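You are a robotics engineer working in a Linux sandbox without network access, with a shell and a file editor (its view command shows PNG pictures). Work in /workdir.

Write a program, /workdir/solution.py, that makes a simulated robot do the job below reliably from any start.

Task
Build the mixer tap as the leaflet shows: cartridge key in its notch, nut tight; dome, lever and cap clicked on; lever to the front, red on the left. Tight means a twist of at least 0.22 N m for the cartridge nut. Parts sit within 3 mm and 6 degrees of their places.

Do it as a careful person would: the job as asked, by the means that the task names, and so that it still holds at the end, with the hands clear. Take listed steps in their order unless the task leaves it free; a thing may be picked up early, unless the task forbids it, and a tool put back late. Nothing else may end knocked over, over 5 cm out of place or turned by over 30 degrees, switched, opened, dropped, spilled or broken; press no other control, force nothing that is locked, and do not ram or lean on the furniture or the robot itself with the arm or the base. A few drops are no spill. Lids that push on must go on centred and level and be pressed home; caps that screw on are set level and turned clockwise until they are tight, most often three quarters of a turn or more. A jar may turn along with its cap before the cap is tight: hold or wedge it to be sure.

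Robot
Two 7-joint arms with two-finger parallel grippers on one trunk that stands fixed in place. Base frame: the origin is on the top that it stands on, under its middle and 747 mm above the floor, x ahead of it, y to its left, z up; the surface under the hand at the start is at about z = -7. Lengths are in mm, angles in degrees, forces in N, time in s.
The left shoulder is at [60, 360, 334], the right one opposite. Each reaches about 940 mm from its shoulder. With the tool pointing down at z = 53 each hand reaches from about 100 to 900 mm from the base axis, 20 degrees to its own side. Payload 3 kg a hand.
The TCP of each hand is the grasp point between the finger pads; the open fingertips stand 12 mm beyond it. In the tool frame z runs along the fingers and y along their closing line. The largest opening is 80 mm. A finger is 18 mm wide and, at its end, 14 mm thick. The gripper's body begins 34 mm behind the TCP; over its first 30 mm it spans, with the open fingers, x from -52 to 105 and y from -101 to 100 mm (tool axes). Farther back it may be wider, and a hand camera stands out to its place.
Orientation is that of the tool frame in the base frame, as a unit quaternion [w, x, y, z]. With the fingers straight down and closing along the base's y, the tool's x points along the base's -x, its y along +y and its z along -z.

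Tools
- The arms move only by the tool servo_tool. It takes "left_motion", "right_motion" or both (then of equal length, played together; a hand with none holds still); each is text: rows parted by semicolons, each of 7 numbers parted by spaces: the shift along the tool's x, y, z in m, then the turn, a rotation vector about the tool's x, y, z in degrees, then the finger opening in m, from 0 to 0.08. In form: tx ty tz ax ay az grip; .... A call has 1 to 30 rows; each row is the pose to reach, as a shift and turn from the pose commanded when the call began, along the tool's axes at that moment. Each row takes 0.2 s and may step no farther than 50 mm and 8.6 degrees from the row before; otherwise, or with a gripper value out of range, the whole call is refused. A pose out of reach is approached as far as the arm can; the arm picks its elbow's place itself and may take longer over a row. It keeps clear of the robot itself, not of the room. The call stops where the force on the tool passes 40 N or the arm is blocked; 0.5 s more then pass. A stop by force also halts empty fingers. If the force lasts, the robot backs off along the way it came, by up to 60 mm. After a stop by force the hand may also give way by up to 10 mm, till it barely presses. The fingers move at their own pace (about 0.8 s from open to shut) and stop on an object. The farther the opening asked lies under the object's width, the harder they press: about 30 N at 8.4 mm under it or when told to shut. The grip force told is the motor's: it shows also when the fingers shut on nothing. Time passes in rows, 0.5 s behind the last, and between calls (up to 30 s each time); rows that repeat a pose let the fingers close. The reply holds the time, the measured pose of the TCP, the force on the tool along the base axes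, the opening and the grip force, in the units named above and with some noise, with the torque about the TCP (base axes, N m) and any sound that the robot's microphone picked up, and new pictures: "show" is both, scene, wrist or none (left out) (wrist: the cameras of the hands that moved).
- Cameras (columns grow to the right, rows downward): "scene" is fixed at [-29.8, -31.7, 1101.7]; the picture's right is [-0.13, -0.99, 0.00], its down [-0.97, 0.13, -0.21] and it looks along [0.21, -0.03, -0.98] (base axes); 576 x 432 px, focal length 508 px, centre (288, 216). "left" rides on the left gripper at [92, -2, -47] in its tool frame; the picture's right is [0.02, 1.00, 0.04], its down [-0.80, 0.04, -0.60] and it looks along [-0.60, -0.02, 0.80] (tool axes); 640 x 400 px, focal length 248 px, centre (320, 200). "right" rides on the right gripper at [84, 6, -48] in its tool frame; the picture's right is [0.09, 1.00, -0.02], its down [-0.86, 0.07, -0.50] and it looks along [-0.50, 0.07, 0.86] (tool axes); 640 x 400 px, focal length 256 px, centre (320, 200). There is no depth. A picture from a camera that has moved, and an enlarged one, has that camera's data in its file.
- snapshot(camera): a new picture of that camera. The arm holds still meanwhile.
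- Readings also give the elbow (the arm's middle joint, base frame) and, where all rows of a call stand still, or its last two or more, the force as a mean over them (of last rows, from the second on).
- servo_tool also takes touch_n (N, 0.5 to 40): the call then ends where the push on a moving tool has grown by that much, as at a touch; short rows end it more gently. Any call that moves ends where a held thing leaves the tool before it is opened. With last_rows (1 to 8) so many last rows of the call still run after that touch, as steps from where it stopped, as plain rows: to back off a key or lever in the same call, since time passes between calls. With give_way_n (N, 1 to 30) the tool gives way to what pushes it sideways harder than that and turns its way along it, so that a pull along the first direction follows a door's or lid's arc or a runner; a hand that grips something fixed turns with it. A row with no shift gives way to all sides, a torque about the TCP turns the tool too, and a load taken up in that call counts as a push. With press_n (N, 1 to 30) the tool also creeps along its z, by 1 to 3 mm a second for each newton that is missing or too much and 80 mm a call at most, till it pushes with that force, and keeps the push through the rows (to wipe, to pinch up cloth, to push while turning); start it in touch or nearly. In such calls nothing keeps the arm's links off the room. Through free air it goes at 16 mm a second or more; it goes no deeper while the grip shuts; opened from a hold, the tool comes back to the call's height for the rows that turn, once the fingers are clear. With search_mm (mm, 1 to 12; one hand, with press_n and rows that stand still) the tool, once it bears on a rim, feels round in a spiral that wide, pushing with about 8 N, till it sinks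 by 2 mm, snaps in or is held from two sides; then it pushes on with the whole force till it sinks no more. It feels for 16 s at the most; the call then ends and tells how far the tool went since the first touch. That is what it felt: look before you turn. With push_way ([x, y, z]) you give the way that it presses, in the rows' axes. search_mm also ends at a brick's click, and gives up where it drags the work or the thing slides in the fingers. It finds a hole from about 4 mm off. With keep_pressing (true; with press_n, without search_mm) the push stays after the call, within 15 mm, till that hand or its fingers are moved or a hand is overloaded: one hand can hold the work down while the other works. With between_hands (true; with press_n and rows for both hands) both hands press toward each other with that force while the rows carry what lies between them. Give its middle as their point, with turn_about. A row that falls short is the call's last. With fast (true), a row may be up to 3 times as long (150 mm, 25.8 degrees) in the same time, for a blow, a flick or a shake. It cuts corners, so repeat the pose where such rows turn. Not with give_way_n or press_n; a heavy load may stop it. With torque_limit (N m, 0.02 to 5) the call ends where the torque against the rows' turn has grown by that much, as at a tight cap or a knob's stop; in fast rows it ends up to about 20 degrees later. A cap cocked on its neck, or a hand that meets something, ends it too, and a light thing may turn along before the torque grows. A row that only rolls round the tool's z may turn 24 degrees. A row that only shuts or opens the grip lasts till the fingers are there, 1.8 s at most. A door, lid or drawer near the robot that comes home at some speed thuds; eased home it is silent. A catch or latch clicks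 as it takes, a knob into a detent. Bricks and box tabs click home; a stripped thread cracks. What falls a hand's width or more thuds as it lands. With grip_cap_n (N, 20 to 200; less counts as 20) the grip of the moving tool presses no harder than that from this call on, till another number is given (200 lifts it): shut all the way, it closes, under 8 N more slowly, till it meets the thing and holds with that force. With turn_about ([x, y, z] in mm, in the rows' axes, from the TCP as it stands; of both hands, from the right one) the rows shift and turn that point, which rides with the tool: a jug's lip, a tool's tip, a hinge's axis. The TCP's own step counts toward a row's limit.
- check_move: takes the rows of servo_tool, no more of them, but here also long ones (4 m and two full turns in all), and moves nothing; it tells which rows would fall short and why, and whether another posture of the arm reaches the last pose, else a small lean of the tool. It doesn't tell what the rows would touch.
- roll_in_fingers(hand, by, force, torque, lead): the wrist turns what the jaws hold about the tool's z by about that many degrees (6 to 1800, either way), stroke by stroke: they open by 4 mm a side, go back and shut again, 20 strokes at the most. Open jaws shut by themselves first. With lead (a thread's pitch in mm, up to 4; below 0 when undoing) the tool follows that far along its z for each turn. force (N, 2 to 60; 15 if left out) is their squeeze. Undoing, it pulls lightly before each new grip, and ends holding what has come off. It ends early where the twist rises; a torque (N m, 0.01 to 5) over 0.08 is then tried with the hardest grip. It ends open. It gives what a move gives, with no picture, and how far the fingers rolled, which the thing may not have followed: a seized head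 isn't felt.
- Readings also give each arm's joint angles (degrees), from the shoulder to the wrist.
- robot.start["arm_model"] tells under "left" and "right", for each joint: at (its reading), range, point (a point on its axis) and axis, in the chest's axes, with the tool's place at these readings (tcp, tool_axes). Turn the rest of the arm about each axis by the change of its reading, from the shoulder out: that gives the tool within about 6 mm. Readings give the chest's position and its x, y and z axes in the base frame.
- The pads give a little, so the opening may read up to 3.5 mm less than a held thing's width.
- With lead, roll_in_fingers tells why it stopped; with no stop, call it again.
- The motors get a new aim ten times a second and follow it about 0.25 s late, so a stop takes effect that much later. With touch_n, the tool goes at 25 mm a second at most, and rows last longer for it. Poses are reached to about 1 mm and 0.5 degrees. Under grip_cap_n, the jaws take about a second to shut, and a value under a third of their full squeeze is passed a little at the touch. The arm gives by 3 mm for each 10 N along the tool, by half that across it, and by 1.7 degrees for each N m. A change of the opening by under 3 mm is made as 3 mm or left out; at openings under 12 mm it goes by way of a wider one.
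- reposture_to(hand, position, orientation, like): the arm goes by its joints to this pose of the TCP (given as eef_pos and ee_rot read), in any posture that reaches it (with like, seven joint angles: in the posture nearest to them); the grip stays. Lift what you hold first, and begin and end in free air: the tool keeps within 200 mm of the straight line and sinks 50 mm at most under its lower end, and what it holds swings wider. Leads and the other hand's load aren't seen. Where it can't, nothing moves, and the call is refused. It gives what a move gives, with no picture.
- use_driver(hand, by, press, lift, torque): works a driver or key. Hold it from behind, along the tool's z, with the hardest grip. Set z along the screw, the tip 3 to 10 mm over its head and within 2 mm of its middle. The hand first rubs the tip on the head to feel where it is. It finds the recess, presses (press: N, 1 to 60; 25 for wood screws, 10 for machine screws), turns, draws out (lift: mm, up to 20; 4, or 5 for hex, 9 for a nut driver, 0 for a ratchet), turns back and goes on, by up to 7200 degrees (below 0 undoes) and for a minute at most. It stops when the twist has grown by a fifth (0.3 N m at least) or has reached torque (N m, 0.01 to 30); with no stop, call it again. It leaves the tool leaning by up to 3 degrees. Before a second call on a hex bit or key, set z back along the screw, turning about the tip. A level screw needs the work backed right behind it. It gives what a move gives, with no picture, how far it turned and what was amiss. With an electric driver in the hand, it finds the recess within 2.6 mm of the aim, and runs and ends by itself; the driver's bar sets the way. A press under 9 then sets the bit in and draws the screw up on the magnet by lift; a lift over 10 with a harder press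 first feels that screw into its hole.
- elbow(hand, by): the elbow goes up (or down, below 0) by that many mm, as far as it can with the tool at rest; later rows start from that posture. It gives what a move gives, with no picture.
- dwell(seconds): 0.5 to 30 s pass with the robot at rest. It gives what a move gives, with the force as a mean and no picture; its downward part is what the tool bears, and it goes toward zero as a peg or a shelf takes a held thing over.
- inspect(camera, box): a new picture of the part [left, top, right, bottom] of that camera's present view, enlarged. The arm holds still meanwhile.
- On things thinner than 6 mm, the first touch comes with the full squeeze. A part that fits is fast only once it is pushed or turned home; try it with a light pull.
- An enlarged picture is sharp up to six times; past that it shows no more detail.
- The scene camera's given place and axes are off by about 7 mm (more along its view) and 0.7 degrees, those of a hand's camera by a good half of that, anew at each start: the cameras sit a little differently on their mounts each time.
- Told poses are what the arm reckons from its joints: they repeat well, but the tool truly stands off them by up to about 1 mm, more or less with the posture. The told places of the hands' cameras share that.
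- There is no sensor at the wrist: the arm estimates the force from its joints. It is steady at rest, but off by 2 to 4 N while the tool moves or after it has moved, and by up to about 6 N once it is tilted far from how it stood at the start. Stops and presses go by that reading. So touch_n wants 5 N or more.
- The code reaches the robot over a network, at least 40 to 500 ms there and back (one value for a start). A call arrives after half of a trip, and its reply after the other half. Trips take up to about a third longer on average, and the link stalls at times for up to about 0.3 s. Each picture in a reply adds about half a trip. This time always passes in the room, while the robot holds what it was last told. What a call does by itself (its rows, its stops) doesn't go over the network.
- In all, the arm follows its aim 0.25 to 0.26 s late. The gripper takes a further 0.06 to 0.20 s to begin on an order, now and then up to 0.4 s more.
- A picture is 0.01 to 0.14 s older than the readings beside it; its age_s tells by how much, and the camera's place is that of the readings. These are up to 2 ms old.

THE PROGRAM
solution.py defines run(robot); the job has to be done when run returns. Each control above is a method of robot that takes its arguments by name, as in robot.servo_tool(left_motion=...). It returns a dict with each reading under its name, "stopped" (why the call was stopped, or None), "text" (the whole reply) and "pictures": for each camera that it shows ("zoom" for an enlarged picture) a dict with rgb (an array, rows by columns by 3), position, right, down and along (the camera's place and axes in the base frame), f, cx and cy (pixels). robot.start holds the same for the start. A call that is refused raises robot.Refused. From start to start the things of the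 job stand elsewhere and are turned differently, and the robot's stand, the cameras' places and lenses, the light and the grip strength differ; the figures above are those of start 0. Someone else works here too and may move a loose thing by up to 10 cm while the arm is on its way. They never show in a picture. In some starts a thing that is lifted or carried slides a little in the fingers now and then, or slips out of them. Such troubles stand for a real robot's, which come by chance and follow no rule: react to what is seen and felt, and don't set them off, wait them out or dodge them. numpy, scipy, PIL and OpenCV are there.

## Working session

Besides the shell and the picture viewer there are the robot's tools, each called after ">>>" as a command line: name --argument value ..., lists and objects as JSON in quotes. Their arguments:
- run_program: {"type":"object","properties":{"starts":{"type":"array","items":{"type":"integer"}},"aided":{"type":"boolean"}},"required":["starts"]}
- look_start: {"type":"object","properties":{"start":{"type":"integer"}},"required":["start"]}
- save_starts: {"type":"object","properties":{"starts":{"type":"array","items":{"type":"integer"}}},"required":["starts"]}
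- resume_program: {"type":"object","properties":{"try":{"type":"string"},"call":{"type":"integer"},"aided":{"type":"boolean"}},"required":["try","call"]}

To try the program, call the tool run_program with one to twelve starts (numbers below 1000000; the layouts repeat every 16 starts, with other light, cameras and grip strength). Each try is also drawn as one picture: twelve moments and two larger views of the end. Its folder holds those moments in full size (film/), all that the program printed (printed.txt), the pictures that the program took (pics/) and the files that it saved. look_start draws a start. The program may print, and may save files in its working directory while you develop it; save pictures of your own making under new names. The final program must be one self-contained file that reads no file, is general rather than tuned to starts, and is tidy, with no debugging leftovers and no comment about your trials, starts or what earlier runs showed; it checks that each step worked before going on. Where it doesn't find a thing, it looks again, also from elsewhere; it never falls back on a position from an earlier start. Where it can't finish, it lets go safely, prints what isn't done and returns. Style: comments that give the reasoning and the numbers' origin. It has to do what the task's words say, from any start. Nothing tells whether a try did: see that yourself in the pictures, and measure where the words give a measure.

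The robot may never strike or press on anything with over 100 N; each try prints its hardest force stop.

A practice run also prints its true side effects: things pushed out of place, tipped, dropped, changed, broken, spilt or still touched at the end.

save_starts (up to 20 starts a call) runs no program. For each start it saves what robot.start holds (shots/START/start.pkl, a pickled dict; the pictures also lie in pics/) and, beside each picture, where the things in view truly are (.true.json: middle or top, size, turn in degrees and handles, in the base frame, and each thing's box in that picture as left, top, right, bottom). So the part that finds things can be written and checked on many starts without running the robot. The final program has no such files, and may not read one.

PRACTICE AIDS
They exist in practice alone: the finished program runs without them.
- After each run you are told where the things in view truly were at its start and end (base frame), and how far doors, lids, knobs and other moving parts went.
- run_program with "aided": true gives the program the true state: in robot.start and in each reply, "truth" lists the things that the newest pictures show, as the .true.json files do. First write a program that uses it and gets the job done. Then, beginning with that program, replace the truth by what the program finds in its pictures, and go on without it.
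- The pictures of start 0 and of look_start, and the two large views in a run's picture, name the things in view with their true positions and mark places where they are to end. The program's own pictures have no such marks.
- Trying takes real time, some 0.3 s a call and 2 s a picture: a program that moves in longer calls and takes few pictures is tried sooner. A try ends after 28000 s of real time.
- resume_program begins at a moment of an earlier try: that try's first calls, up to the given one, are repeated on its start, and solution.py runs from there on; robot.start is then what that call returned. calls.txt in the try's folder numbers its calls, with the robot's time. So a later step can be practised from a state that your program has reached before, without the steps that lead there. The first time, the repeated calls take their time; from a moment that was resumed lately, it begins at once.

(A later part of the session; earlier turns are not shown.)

```bash
cd /workdir && awk '/^# The job/{f=1} f' bak/src_029/6_job.py
```

```text
# The job
# --------------------------------------------------------------------------------------------

@dataclass
class Step:
    """One of the leaflet's steps. Heights are those of the part's origin over the body's rim;
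    they follow from the shapes, stacked as the leaflet shows."""
    kind: str
    name: str
    tips: float     # where the fingertips go, from the part's origin
    width: float    # the part's width there
    entry: float    # the height at which its close fit begins
    seat: float     # the height at which it is home
    short: float    # how far over the seat it is let go, where fingertips or thread stop it
    push: float     # the force with which it is put on; push fits take up to 25 N
    span: float     # the opening at which the fingertips can press on its top
    facing: float = None  # where its x points, counted from the tap's back; None if it is round
    clicks: bool = False


STEPS = [
    Step('ring', 'lower glide ring', -8.5, 51.4, 6.2, -53.5, 4.0, 18, 44),
    # The whole length of the pads is needed to hold the spout's overhang.
    Step('spout', 'spout', -22.0, 51.3, 35.5, -17.8, 0.0, 18, 44, facing=180),
    Step('ring', 'upper glide ring', -8.5, 51.4, 6.2, -11.4, 4.0, 18, 44),
    Step('cartridge', 'cartridge', 1.5, 22.8, 33.8, 3.0, 0.0, 30, 0, facing=0),
    Step('nut', 'cartridge nut', -14.0, 46.6, 19.8, 7.1, 4.5, 8, 27),
    Step('stop', 'heat stop ring', -9.0, 32.6, 23.6, 14.7, 2.5, 20, 25),
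    Step('dome', 'dome', -23.0, 53.2, 34.4, 16.6, 0.0, 30, 28, clicks=True),
    Step('lever', 'lever', -22.0, 45.4, 60.1, 45.8, 0.0, 30, 16, facing=180, clicks=True),
    Step('cap', 'red and blue cap', -7.5, 17.6, 58.8, 53.2, 1.3, 10, 0, facing=90, clicks=True),
]

TILTS = (0, -10, 10, -20, 20, -30, 30)  # of the hand, about the fingers' closing line
PLAY = 9.0    # how much wider than a part the fingers open
HOVER = 60.0  # how far over its grip a part is looked at
GIVE = 0.45   # mm for each N by which the aim has to lie beyond what the tool pushes on
CLOSE = 1.8   # a part this near to a height has got there: arm and pictures err by under 1 mm


@dataclass
class Plan:
    cost: float
    step: Step
    arm: Arm
    thing: Thing
    grip: np.ndarray  # the hand's pose in the part's frame
    spin: float       # where the part's x will point on the tap
    home: np.ndarray = None  # where the part lay when it was taken


class Job(Bench):
    def __init__(self, robot):
        super().__init__(robot)
        self.troubles = (Trouble, robot.Refused)
        self.to_do = list(STEPS)
        self.plan = None      # for the part in hand, or else for the last one
        self.holding = False
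        self.fast = False     # whether the last part on the tap has clicked or come tight
        self.stale = False    # whether the last survey may no longer hold

    def build(self):
        self.persist(self.prepare)
        while self.to_do:
            if self.to_do[0].kind == 'lever':  # its handle will be in the way
                self.persist(self.spout_to_front)
            self.persist(self.fit, self.to_do[0])
            self.to_do.pop(0)
        if abs(wrap(heading(self.spout.pose[:3, 0]) - self.back - 180)) > 2:
            self.persist(self.spout_to_front)

    def persist(self, action, *arguments, tries=7):
        for tries_left in reversed(range(tries)):
            try:
                return action(*arguments)
            except self.troubles as trouble:
                self.free_hands()
                if not tries_left:
                    raise
                print(f'Trying again: {trouble}')

    def prepare(self):
        self.rims = {}
        self.go_aloft()
        for arm in self.arms:
            arm.calibrate()
        self.survey([step.kind for step in self.to_do])
        for arm in self.arms:
            self.make_way_for(arm)
            self.measure_tap(arm)

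    def fit(self, step):
        if len(self.fitted) + len(self.to_do) == len(STEPS):  # it is not on the tap yet
            if self.stale or not any(thing.kind == step.kind for thing in self.loose):
                self.go_aloft()
                self.survey([other.kind for other in self.to_do])
            self.stale = True
            self.take(step)
            self.put()
            self.stale = False
            self.let_go()
        self.finish()

    @property
    def back(self):
        """The heading of the tap's back, square to the long side of its base."""
        return heading(self.base.pose[:3, 0])

    @property
    def spout(self):
        return next((thing for thing in self.fitted if thing.kind == 'spout'), None)

    # ---- Choosing a grip

    def seat(self, plan):
        """The hand's pose when the part that it holds is home."""
        return self.on_axis(plan.arm, shift(z=self.scale * plan.step.seat) @ turn(z=plan.spin) @ plan.grip)

    def over(self, step):
        """How far over its seat a part hangs well clear of the tap."""
        seat = self.body.pose[2, 3] + self.scale * step.seat
        return self.top() + 18 + self.model(step.kind).height - seat

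    def short(self, step, grip):
        """How far over its seat a part is let go. The palm has to stay off the body's rim."""
        palm = apply(grip, [(x, 0, -34) for x in (-22, 22)])[:, 2].min()
        return max(4 - palm - self.scale * step.seat, step.short)

    def plans(self, step, thing):
        """The ways to take a part and to fit it."""
        fingers, over = finger_points(self.scale * step.width + PLAY), self.over(step)
        at_part = self.terrain(coreless=[thing])
        at_tap = self.terrain(coreless=[self.body, *self.fitted], without=[thing])
        facing = (step.facing or 0) + (heading(self.body.pose[:3, 0]) if step.facing == 0 else self.back)
        floor = max(self.table, at_tap.heights[COARSE.index(thing.pose[:3, 3])])
        tips = np.clip(floor + 1.2 - thing.pose[2, 3], self.scale * step.tips, max(step.tips, -4))
        # The pads' grooves hold the spout's hub against its overhang best at these angles.
        yaws = range(0, 360, 45 if step.kind == 'spout' else 15)
        for arm, tilt in itertools.product(self.arms, TILTS):
            depth = TIP * np.cos(np.radians(tilt)) + 7 * abs(np.sin(np.radians(tilt)))
            level = shift(z=tips + depth) @ DOWN @ turn(y=tilt)
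            ends = {yaw: raised(self.seat(Plan(0, step, arm, thing, level, facing + yaw)),
                                self.short(step, level)) for yaw in yaws}
            end_costs = {yaw: effort(arm, ends[yaw], fingers, at_tap, over) for yaw in yaws}
            twists = {yaw: arm.twist(ends[yaw]) for yaw in yaws}
            for yaw in yaws:
                grip = turn(z=yaw) @ level
                start, twist = thing.pose @ grip, arm.twist(thing.pose @ grip)
                end = min(yaws if step.facing is None else [yaw],
                          key=lambda other: end_costs[other] + 0.01 * abs(twists[other] - twist))
                cost = effort(arm, start, fingers, at_part, 110) + end_costs[end]
                cost += abs(tilt) + 5 * (tilt != 0)
                cost += 0.02 * (gap(arm.pose, start) + abs(twist - arm.twist(arm.pose)))
                if step.kind == 'cartridge':  # the neck must not hide the key from the camera
                    cost += 40 * ramp(abs(wrap(yaw)), 80, 40)
                if cost < np.inf:
                    yield Plan(cost, step, arm, thing, grip, facing + end - yaw)

    def ranked(self, step, things):
        plans = (plan for thing in things for plan in self.plans(step, thing))
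        return sorted(plans, key=lambda plan: plan.cost)

    def choose(self, step, things, refused):
        """The easiest plan that the arm says it can follow."""
        for plan in self.ranked(step, things):
            arm, start, end = plan.arm, plan.thing.pose @ plan.grip, self.seat(plan)
            if len(refused) > 60 or any(arm is other and apart(pose, start) < 12 for other, pose in refused):
                continue
            self.make_way_for(arm)
            hover, over = raised(start, 110), raised(end, self.over(step))
            if arm.reaches([*arm.arc(arm.pose, hover, spacing=6)[1:], start,
                            *arm.arc(hover, over, spacing=6), raised(end, self.short(step, plan.grip))]):
                return plan
            refused.append((arm, start))
        raise Trouble(f'no hand gets at the {step.name}')

    # ---- Taking a part

    def approach(self, step):
        """Brings a hand over the part and measures it. The closer look may call for another
        grip, and then for another look."""
        things, refused = [thing for thing in self.loose if thing.kind == step.kind], []
        if not things:
            raise Trouble(f'the {step.name} is not in sight')
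        self.uncover(step, things)
        plan = self.choose(step, things, refused)
        for _ in range(4):
            arm, thing = plan.arm, plan.thing
            arm.opening = WIDE
            self.travel(arm, raised(thing.pose @ plan.grip, HOVER))
            if self.locate([arm.look(*thing.ball(8))], thing) < SEEN:
                self.mistaken.append(thing)
                raise Trouble(f'the {step.name} is not where it was seen')
            plan = self.choose(step, [thing], refused)
            if plan.arm is arm and apart(arm.pose, placed(thing.pose @ plan.grip, arm.pose[:3, 3])) < 12:
                return plan
        raise Trouble(f'no steady way to take the {step.name}')

    def take(self, step):
        plan = self.plan = self.approach(step)
        arm, plan.home = plan.arm, plan.thing.pose
        arm.set_opening(self.scale * step.width + PLAY)
        near = plan.thing.top() - plan.home[2, 3] - self.scale * step.tips + 6
        arm.move(plan.home @ shift(z=near) @ plan.grip, pace=5, touch_n=8)
        stopped = arm.go(plan.home @ plan.grip, pace=3, touch_n=8)
        if stopped and apart(arm.pose, plan.home @ plan.grip) > 4:
            raise Trouble(f'the fingers met something on their way to the {step.name}')
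        arm.set_opening(0)
        if not self.grips():
            raise Trouble(f'the fingers did not close on the {step.name}')
        plan.grip = inverse(plan.home) @ arm.pose
        self.check_hold()
        self.loose.remove(plan.thing)
        self.holding = True
        arm.move(plan.thing.pose @ shift(z=20) @ plan.grip, pace=4)  # off its stand
        if not self.grips():
            raise Trouble(f'the {step.name} slipped')

    def grips(self):
        """Whether the opening is the part's width, less what the pads give."""
        return -4 < self.plan.arm.width - self.scale * self.plan.step.width < 1.5

    def check_hold(self):
        """Measures how the part now sits in the fingers: it may slide or pivot between them."""
        plan = self.plan
        arm, thing = plan.arm, plan.thing
        thing.pose = arm.pose @ inverse(plan.grip)
        view = arm.look(*thing.ball(10, core=True))
        guesses = [arm.pose @ turn(y=tip) @ inverse(plan.grip) for tip in range(-30, 31, 3)]
        pose, share = match([view], thing.model, guesses, (7, 0.8, 8), (4, 0.5, 4, 1, 8, 2),
                            keep=6, axes=arm.pose[:3, :3])
        if share < SEEN or not self.grips():
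            raise Trouble(f'the {plan.step.name} does not sit well in the fingers')
        thing.pose, plan.grip = pose, inverse(pose) @ arm.pose

    def carry(self, target):
        plan = self.plan
        self.travel(plan.arm, target, [apply(inverse(plan.grip), plan.thing.underside())])

    def free_hands(self):
        """After a trouble: sets down what is held, and opens and lifts the hand."""
        if self.plan is None:
            return
        plan, arm = self.plan, self.plan.arm
        at_tap = gap(arm.pose, self.body.pose) < 20
        if self.holding and at_tap and not self.grips():
            self.let_go()  # it may well have fallen into place; `finish` will see
            return
        if self.holding and arm.width > 5:
            with contextlib.suppress(*self.troubles):
                if at_tap or gap(arm.pose, plan.home) > 20:
                    self.carry(raised(plan.home @ plan.grip, 45))
                arm.go(plan.home @ plan.grip, pace=3, touch_n=6)
        self.holding = False
        arm.set_opening(max(arm.width, self.scale * plan.step.width) + PLAY)
        if arm.pose[2, 3] < self.top() + 15:
            arm.go(raised(arm.aim, 45), pace=10)

    # ---- Fitting it

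    def put(self):
        """Carries the part over the tap, starts it gently, and pushes it as far as it can go
        in the fingers."""
        plan, step, arm = self.plan, self.plan.step, self.plan.arm
        over, started = self.over(step), self.scale * (step.entry - step.seat) - 4
        self.carry(raised(self.seat(plan), over))
        for _ in range(4):
            before = plan.grip
            self.check_hold()
            if apart(before, plan.grip) > 2.5:  # it has moved: make up for that and look again
                arm.move(raised(self.seat(plan), over), pace=5, touch_n=8)
                continue
            arm.move(raised(self.seat(plan), over - 10), pace=4, touch_n=8)
            if self.lower(raised(self.seat(plan), started), 10):
                break
            arm.move(raised(self.seat(plan), over), pace=5)
        else:
            raise Trouble(f'the {step.name} does not go on')
        arm.heard.clear()
        short = self.short(step, plan.grip)
        self.lower(raised(self.seat(plan), short), step.push, 0 if short else GIVE * step.push)

    def lower(self, goal, force, beyond=0.0):
        """Lowers the hand to a goal and pushes on it. Where the part catches on an edge, it is
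        jiggled, a little wider each time. Returns whether the hand got there."""
        arm = self.plan.arm
        for size in (0.0, 0.8, 1.4, 2.0):
            if size:
                self.jiggle(size)
            arm.push(raised(goal, -beyond), force)
            if not self.grips():
                raise Trouble(f'the {self.plan.step.name} slipped')
            if arm.pose[2, 3] - goal[2, 3] < CLOSE:
                return True
        return False

    def jiggle(self, size):
        """Circles the part and turns it to and fro under a push of 6 N."""
        arm = self.plan.arm
        axis, poses = (arm.aim @ inverse(self.plan.grip))[:3, 3], []
        for angle in np.linspace(0, 4 * np.pi, 25):
            radius = size * min(angle, 4 * np.pi - angle, 2) / 2
            poses.append(shift(*axis + (radius * np.cos(angle), radius * np.sin(angle), -6 * GIVE))
                         @ turn(z=4 * size * np.sin(angle / 2)) @ shift(*-axis) @ arm.aim)
        arm.servo(poses)

    def let_go(self):
        plan, arm = self.plan, self.plan.arm
        plan.thing.pose = self.seat(plan) @ inverse(plan.grip)
        self.fitted.append(plan.thing)
        self.holding, self.fast = False, self.grips() and 'snap' in arm.heard
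        arm.set_opening(self.scale * plan.step.width + PLAY)
        arm.go(raised(arm.aim, max(self.top() + 30 - arm.aim[2, 3], 30)), pace=12)

    def finish(self):
        """Looks at the last part put on, and screws or presses it till it is home."""
        step, thing = self.plan.step, self.fitted[-1]
        self.make_way_for(self.plan.arm)
        for efforts in range(4):
            pose = self.gauge(thing)
            if pose is None or self.askew(pose):
                self.fitted.pop()
                self.stale = pose is None
                self.loose += [] if pose is None else [Thing(thing.model, pose)]
                raise Trouble(f'the {step.name} does not sit on the tap as it should')
            high = pose[2, 3] - thing.pose[2, 3]
            if step.kind == 'nut':
                home = self.fast and high < CLOSE
            elif step.clicks:  # a click takes 1.4 mm; one that wasn't heard has to be seen
                home = self.fast or (efforts > 1 and high < 0.9)
            else:  # the spout will push the lower ring on ahead of it
                home = high < (CLOSE if self.spout else 25)
            if home:
                return
            self.fast = self.screw(pose) if step.kind == 'nut' else self.press(pose)
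        raise Trouble(f'the {step.name} does not go home')

    def askew(self, pose):
        """Whether the last part has to come off again."""
        step, seat = self.plan.step, self.fitted[-1].pose
        turned = abs(wrap(heading(pose[:3, 0]) - heading(seat[:3, 0])))
        if step.kind == 'ring' and pose[2, 3] < self.body.pose[2, 3]:
            return False
        return not self.fast and (gap(pose, seat) > 3 or lean(pose) > 8 or (
            step.kind != 'spout' and step.facing is not None and turned > (4 if step.kind == 'cap' else 8)))

    def gauge(self, thing):
        """The pose in which pictures show a part on the tap, or None."""
        arm, others = self.plan.arm, [t for t in (self.body, *self.fitted) if t is not thing]
        screens = [(other.model, other.pose) for other in others]
        core = self.model(thing.kind, screens=screens, round_only=True)
        highest = max(other.top() for other in others) + core.height + 5 - thing.pose[2, 3]
        near = [raised(thing.pose, z) for z in (0, 4, 8)]
        far = [raised(thing.pose, z) @ turn(x, y) for z in np.arange(0, highest, 8)
               for x in range(-21, 22, 7) for y in range(-21, 22, 7)]
        arm.opening = WIDE
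        fits = []
        for more in (0, 80):
            height = max(self.top() + 30, min(arm.aim[2, 3], self.top() + 80))
            self.travel(arm, self.over_tap(arm, height, hand_yaw(arm.pose) + more))
            view = arm.look(*thing.ball(25 if more else 14, core=True))
            fits.append((*match([view], core, near, (0.8, 0.8, 2.4), (0.5, 0.5, 3, 2, 2, 0)), view))
            if fits[-1][1] < 0.6:
                fits.append((*match([view], core, far, (6, 6, 4), (4, 4, 4, 5, 5, 0), 1.5, 8), view))
            if fits[-1][1] > 0.6:
                break
        pose, share, view = max(fits, key=lambda fit: fit[1])
        if share < SEEN:
            return None
        if thing.model.shape.marks and thing.kind != 'spout':
            model = self.model(thing.kind, screens=screens)
            pose, _ = best_turn([view], model, [pose @ turn(z=yaw) for yaw in range(0, 360, 2)])
            pose, _ = refine([view], model, pose, (0.5, 0.5, 1, 1, 1, 20))
        return pose

    def press(self, pose):
        """Presses on a part with the fingertips. Returns whether it clicked."""
        step, arm = self.plan.step, self.plan.arm
        # A finger goes over the higher side of a part that leans.
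        yaw = heading(pose[:3, 2]) + 90 if lean(pose) > 4 else hand_yaw(arm.pose)
        touch = self.over_tap(arm, self.fitted[-1].top(step.span) + TIP, yaw)
        high = pose[2, 3] - self.fitted[-1].pose[2, 3]
        arm.set_opening(self.scale * step.span)
        self.travel(arm, raised(touch, max(self.top() + 30 - touch[2, 3], high + 15)))
        arm.heard.clear()
        arm.go(raised(touch, high + 4), pace=4, touch_n=8)
        lowest = self.body.pose[2, 3] - 30  # the palm stays off the rim
        arm.push(raised(touch, max(-34 * GIVE, lowest - touch[2, 3])), 32, pace=1.5)
        arm.move(raised(touch, max(self.top() + 30 - touch[2, 3], high + 15)), pace=12)
        return 'snap' in arm.heard

    def screw(self, pose):
        """Screws the nut down. Returns whether it held against 0.4 N m, twice running: that is
        well over the 0.22 asked for, yet under what the pads can pass on."""
        arm = self.plan.arm
        grip = self.over_tap(arm, pose[2, 3] + self.scale * self.plan.step.tips + TIP, hand_yaw(arm.pose))
        self.travel(arm, raised(grip, self.top() + 30 - grip[2, 3]))
        arm.set_opening(self.scale * self.plan.step.width + PLAY)
        arm.move(grip, pace=5, touch_n=10)
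        if self.fast:  # tight though not down, so it is cocked on its thread
            arm.roll(-400, lead=-1.5)
        tight = False
        for _ in range(6):  # the thread has about four turns of 1.5 mm
            tight = arm.roll(600, lead=1.5, torque=0.4) and arm.reply['fingers rolled'] < 20
            if tight:
                break
        arm.move(raised(arm.aim, self.top() + 30 - arm.aim[2, 3]), pace=12)
        return tight

    # ---- The spout swivels

    def uncover(self, step, things):
        """Swings the spout aside if it hangs in the way to a part."""
        spout = self.spout
        if spout is None or min(gap(thing.pose, spout.pose) for thing in things) > 260:
            return
        was, terrain, costs = spout.pose, self.terrain(without=[self.body, *self.fitted]), {}
        for by in (0, -45, 45, -90, 90):
            sweep = [apply(was @ turn(z=part), spout.underside()) for part in np.linspace(0, by, 19)]
            if by == 0 or (costs[0] > 50 and terrain.overlap(np.vstack(sweep), 5) < 0):
                spout.pose = was @ turn(z=by)
                best = min((plan.cost for plan in self.ranked(step, things)), default=np.inf)
                costs[by] = best + 35 * (by != 0) + abs(by) / 10
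        spout.pose = was
        by = min(costs, key=costs.get)
        if by:
            self.swing_spout(by)

    def spout_to_front(self):
        self.swing_spout(wrap(self.back + 180 - heading(self.spout.pose[:3, 0])))

    def swing_spout(self, by):
        """Swivels the spout, with the top of its bend between the fingertips."""
        spout, tube = self.spout, 21.0 * self.scale
        terrain, fingers = self.terrain(without=[spout]), finger_points(60)
        ways = []
        for arm, side, tilt in itertools.product(self.arms, (0, 180), range(-50, 51, 10)):
            grip = shift(106 * self.scale, 0, 13) @ turn(z=side) @ DOWN @ turn(y=tilt)
            poses = [spout.pose @ turn(z=part) @ grip for part in np.linspace(0, by, int(abs(by) / 3) + 2)]
            cost = max(effort(arm, pose, fingers, terrain, 40) for pose in poses[::3] + poses[-1:])
            if cost < np.inf:
                ways.append((cost + abs(tilt) + 0.02 * gap(arm.pose, poses[0]), arm, poses))
        for _, arm, poses in sorted(ways, key=lambda way: way[0]):
            self.make_way_for(arm)
            if arm.reaches(arm.arc(arm.pose, raised(poses[0], 40), spacing=6)[1:] + poses[::4]):
                break
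        else:
            raise Trouble('no hand gets at the spout')
        arm.opening = 60.0
        self.travel(arm, raised(poses[0], 40))
        try:
            arm.move(poses[0], pace=5, touch_n=10)
            arm.set_opening(tube + 1.5)
            arm.move(*poses[1:], touch_n=20)
            spout.pose = spout.pose @ turn(z=by)
            arm.set_opening(0)  # this centres the tube, and proves that it has come along
            if abs(arm.width - tube) > 4:
                raise Trouble('the spout is not between the fingers')
        finally:
            arm.set_opening(50)
            arm.go(raised(arm.aim, 40), pace=15)


def run(robot):
    job = Job(robot)
    try:
        job.build()
        print('The tap is built.')
    except job.troubles as trouble:
        print(f'Giving up: {trouble}')
        print('Not done:', ', '.join(step.name for step in job.to_do) or 'spout to the front')
    for arm in job.arms:
        with contextlib.suppress(*job.troubles):
            job.park(arm)
```

```bash
cd /workdir && awk '/^# The job/{exit} {print}' bak/src_029/6_job.py | grep -n "def over_tap" -A22; awk '/^# The job/{exit} {print}' bak/src_029/6_job.py | grep -n "def on_axis" -A10; cat dev/rec.py dev/guard.py dev/build.py dev/l.sh dev/v.py dev/show.py
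```

```text
80:    def over_tap(self, arm, z, yaw):
81-        """An easy upright pose on the tap's axis, turned about as asked."""
82-        terrain, fingers = self.terrain(coreless=[self.body, *self.fitted]), finger_points(56)
83-        poses = {more: self.on_axis(arm, turn(z=yaw + more) @ DOWN) for more in range(-180, 180, 15)}
84-        poses = {more: raised(pose, z - pose[2, 3]) for more, pose in poses.items()}
85-        return poses[min(poses, key=lambda more: effort(arm, poses[more], fingers, terrain, 40)
86-                         + 0.05 * abs(more))]
87-
88-    def on_axis(self, arm, pose):
89-        """Where this arm has to go for a pose that is given from the middle of the body's rim."""
90-        twist = arm.twist(shift(*self.body.pose[:3, 3]) @ pose)
91-        return shift(*(np.interp(twist, TWISTS, values) for values in self.rims[arm].T)) @ pose
92-
93-    def go_aloft(self):
94-        """Brings both cameras high over the top, looking straight down."""
95-        x, y, z = next(self.lookouts)
96-        for arm in self.arms:
97-            arm.opening = WIDE
98-            if arm.pose[2, 3] < 370:
99-                self.travel(arm, shift(460, 300 * arm.sign, 400) @ DOWN)
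100-        for arm in self.arms:
101-            tool = DOWN @ turn(y=35) @ shift(*-arm.mount[:3, 3])
102-            self.travel(arm, shift(x, y * arm.sign, z) @ tool)
88:    def on_axis(self, arm, pose):
89-        """Where this arm has to go for a pose that is given from the middle of the body's rim."""
90-        twist = arm.twist(shift(*self.body.pose[:3, 3]) @ pose)
91-        return shift(*(np.interp(twist, TWISTS, values) for values in self.rims[arm].T)) @ pose
92-
93-    def go_aloft(self):
94-        """Brings both cameras high over the top, looking straight down."""
95-        x, y, z = next(self.lookouts)
96-        for arm in self.arms:
97-            arm.opening = WIDE
98-            if arm.pose[2, 3] < 370:
import pickle,os,sys
np.set_printoptions(suppress=True,precision=2,linewidth=200)
def log(*a):
    with open('log.txt','a') as f: print(*a,file=f)
def P(p): return '[%.1f %.1f %.1f|y%.1f l%.1f]'%(*p[:3,3],heading(p[:3,0]) if p[2,2]>0 else wrap(hand_yaw(p)),min(lean(p),180-lean(p)))
_n=[0];_view_of=Arm.view_of
def view_of(self,picture,rgb=None,factor=1):
    v=_view_of(self,picture,rgb,factor);_n[0]+=1;v.n=_n[0];os.makedirs('v',exist_ok=True)
    raw=np.clip(picture['rgb'] if rgb is None else rgb,0,255).astype(np.uint8)
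    who=sys._getframe(2).f_code.co_name
    pickle.dump((dict(rgb=raw,focal=v.focal,centre=v.centre+.5,camera=v.camera,tool=v.tool,opening=v.opening),self.palette and vars(self.palette)),open(f'v/{v.n:03d}_{self.side}_{who}.pkl','wb'))
    log('   view',v.n,who);return v
Arm.view_of=view_of
class Spy:
    def __init__(s,r): s.r=r;s.start=r.start;s.Refused=r.Refused;s.n=0
    def __getattr__(s,name):
        def call(**k):
            s.n+=1;r=getattr(s.r,name)(**k)
            if name not in('inspect','snapshot'):
                side=k.get('hand') or ('left' if 'left_motion' in k else 'right');rows=k.get(side+'_motion','').count(';')+1
                extra=' | '.join(l for l in r['text'].split('\n') if l and 'joints allow' not in l and not l.startswith(('left_','right_','chest','time')))
                st=''
                if side+'_eef_pos' in r: st='%s w%.1f F%s T%s q%s'%(r[side+'_eef_pos'],r[side+'_gripper_width'],np.round(r[side+'_wrist_force']).astype(int).tolist(),np.round(r[side+'_wrist_torque'],2).tolist(),np.round(r[side+'_joint angles']).astype(int).tolist())
                log(' #%d'%s.n,name.replace('servo_tool','s'),side[0],rows,{a:b for a,b in k.items() if 'motion' not in a} or '',st.replace(', ',','),extra[:400])
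            return r
        return call

def dump(job,name):
    T=lambda t:t and (t.kind,t.pose)
    st={k:vars(job)[k] for k in('table','scale','ground','fast','stale')}
    arms=[{k:(vars(v) if k=='palette' else v) for k,v in vars(a).items() if k not in('robot','reply')} for a in job.arms]
    pickle.dump((st,arms,[job.rims.get(a) for a in job.arms],[T(t) for t in job.loose],[T(t) for t in job.fitted],T(job.body),T(job.base),job.arms[0].robot.n),open(f'state_{name}.pkl','wb'))
    log('STATE',name,'call',job.arms[0].robot.n)
def undump(robot,run,name):
    import glob
    st,arms,rims,loose,fitted,body,base,n=pickle.load(open(glob.glob(f'/workdir/runs/{run}*/state_{name}.pkl')[0],'rb'))
    job=Job.__new__(Job);vars(job).update(st,arms=[],mistaken=[],lookouts=itertools.cycle(LOOKOUTS[1:]+LOOKOUTS[:1]),plan=None,holding=False,to_do=STEPS[len(fitted):])
    if robot: robot=Spy(robot);robot.n=n;job.troubles=(Trouble,robot.Refused);r=robot.dwell(seconds=.5)
    for d in arms:
        a=Arm.__new__(Arm);vars(a).update(d);a.robot=robot;a.palette=Palette.__new__(Palette);vars(a.palette).update(d['palette']);job.arms.append(a)
        if robot:
            a.read(r)
            if apart(a.aim,a.pose)>2.5: a.forget_aim()
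    T=lambda t:Thing(job.model(t[0]),t[1])
    job.rims=dict(zip(job.arms,rims));job.loose=[T(t) for t in loose];job.fitted=[T(t) for t in fitted];job.body=T(body);job.base=T(base);return job
def wrapm(cls,name):
    old=getattr(cls,name)
    def deco(f): setattr(cls,name,lambda self,*a,**k:f(lambda:old(self,*a,**k),self,*a,**k))
    return deco
_match=match;_sh=[]
def match(*a,**k):
    r=_match(*a,**k);_sh.append(round(r[1],2));_sh[:-6]=[];_fit[0]=r[0];return r
_fit=[None]
_find=find
def find(v,m,*a,**k):
    r=_find(v,m,*a,**k);log('  FIND',m.kind,r[0] is not None and P(r[0]),round(r[1],2));return r
@wrapm(Arm,'servo')
def _(f,s,*a,**k): r=f();log('      err',(s.pose-s.aim)[:3,3],rotation_vector(s.pose@inverse(s.aim)));return r
@wrapm(Bench,'measure_tap')
def _(f,s,a): f();log('TAP %.3f'%s.scale,s.rims[a].ravel(),P(s.body.pose),'back %.1f'%s.back,_sh[-1])
@wrapm(Bench,'locate')
def _(f,s,v,t): p=t.pose;r=f();log('LOCATE',t.kind,'v%d'%v[-1].n,P(p),'->',P(t.pose),round(r,2));return r
@wrapm(Job,'approach')
def _(f,s,st): p=f();log('PLAN',p.arm.side,round(p.cost),P(p.thing.pose@p.grip),'rel',P(p.grip),round(p.spin));return p
@wrapm(Job,'check_hold')
def _(f,s):
    g=s.plan.grip
    try: f()
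    finally: d=inverse(s.plan.arm.pose)@_fit[0]@g;log('HOLD',s.plan.step.kind,'v%d'%_n[0],d[:3,3].round(1),rotation_vector(d).round(1),_sh[-1],'w',s.plan.arm.width)
@wrapm(Job,'lower')
def _(f,s,goal,*a): r=f();p=s.plan;log('LOWER',p.step.kind,r,(p.arm.pose-goal)[:3,3].round(1),p.arm.heard);return r
@wrapm(Job,'jiggle')
def _(f,s,size): p=s.plan;log('JIGGLE',p.step.kind,size,'H %.1f'%(((p.arm.pose@inverse(p.grip))[2,3]-s.body.pose[2,3])/s.scale),(p.arm.pose-s.seat(p))[:2,3]);f()
@wrapm(Job,'gauge')
def _(f,s,t):
    _sh.clear();p=f();log('GAUGE',t.kind,'v%d'%_n[0],p is not None and '%s l%.1f y%.1f'%((p-t.pose)[:3,3].round(1),lean(p),wrap(heading(p[:3,0])-heading(t.pose[:3,0]))),*_sh);return p
for _name in ('press','screw','swing_spout'):
    @wrapm(Job,_name)
    def _(f,s,a,_name=_name): r=f();log(_name.upper(),a if _name[1]=='w' else '',r);return r
@wrapm(Job,'fit')
def _(f,s,step):
    k=9-len(s.to_do)
    if not os.path.exists(f'state_{k}.pkl'): dump(s,k)
    f()
@wrapm(Job,'free_hands')
def _(f,s): log('TROUBLE',str(sys.exc_info()[1])[:200]);f()
_Job_init=Job.__init__
Job.__init__=lambda s,robot:_Job_init(s,Spy(robot))
_run=run
def run(robot):
    import traceback
    try: _run(robot)
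    except Exception as e:
        open('crash.txt','w').write(traceback.format_exc());print('CRASH',repr(e)[:200],traceback.extract_tb(e.__traceback__)[-1].lineno)
import glob,sys
src=''.join(open(f).read() for f in sorted(glob.glob('/workdir/src/*.py'))).rstrip()+'\n'
open('/workdir/dev/sol.py','w').write(src)
extra=''.join('\n\n'+open(f'/workdir/dev/{n}.py').read() for n in sys.argv[1:])
open('/workdir/solution.py','w').write(src+extra)
#!/bin/bash
# usage: l.sh RUN [grep -v pattern]
cat /workdir/runs/$1*/log.txt | grep -v "^      err" | grep -v -E "${2:-XXXX}" | sed -E "s/; the commanded pose now.*got//; s/ .(left|right) hand.: the force on the tool changed by as much as was asked/ TOUCH/" | cut -c1-${W:-210}
import sys;sys.path.insert(0,'/workdir/dev')
import glob,pickle,cv2,numpy as np
from mont import mont
run=sys.argv[1];sc=float(sys.argv[2]);ims=[]
for n in sys.argv[3:]:
    f=glob.glob(f'/workdir/runs/{run}*/v/{int(n):03d}_*')[0];im=pickle.load(open(f,'rb'))[0]['rgb'].copy()
    if im.shape[1]>640: im=cv2.resize(im,(640,400),interpolation=cv2.INTER_AREA)
    cv2.putText(im,f.split('/')[-1][:-4],(3,22),0,.8,(255,255,0),2);ims.append(im)
mont(ims,'/workdir/dev/m.png',min(len(ims),int(1300/(640*sc))),sc)
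import sys,os;sys.path.insert(0,"/workdir/dev")
from sol import *;from data import *;from mont import mont
np.set_printoptions(suppress=True,precision=2,linewidth=200)
def crop(v,point,radius,fits=(),size=300,text=''):
    c=v.project(np.array(point,float));h=radius/v.pixel_size(np.array(point,float));k=size/2/h
    A=np.array([[k,0,size/2-k*c[0]],[0,k,size/2-k*c[1]]]);im=np.clip(cv2.warpAffine(getattr(v,'raw',v.image),A,(size,size),flags=cv2.INTER_CUBIC),0,255).astype(np.uint8)
    for (m,p),col in zip(fits,[(255,0,255),(0,255,255),(255,255,0)]):
        for u in v.project(m.edges(v,p)[0]): cv2.circle(im,tuple(np.round((A@np.r_[u,1])*4).astype(int).tolist()),3,col,-1,cv2.LINE_AA,2)
    cv2.putText(im,text,(3,14),0,.45,(255,255,0));return im
def load(run,n):
    d,p=pickle.load(open(glob.glob(f'/workdir/runs/{run}*/v/{n:03d}_*')[0],'rb'));v=View(**d,palette=None);v.raw=d['rgb']
    if p: v.palette=Palette.__new__(Palette);vars(v.palette).update(p)
    elif v.size[0]>1000: v.palette=Palette(v)
    return v
```

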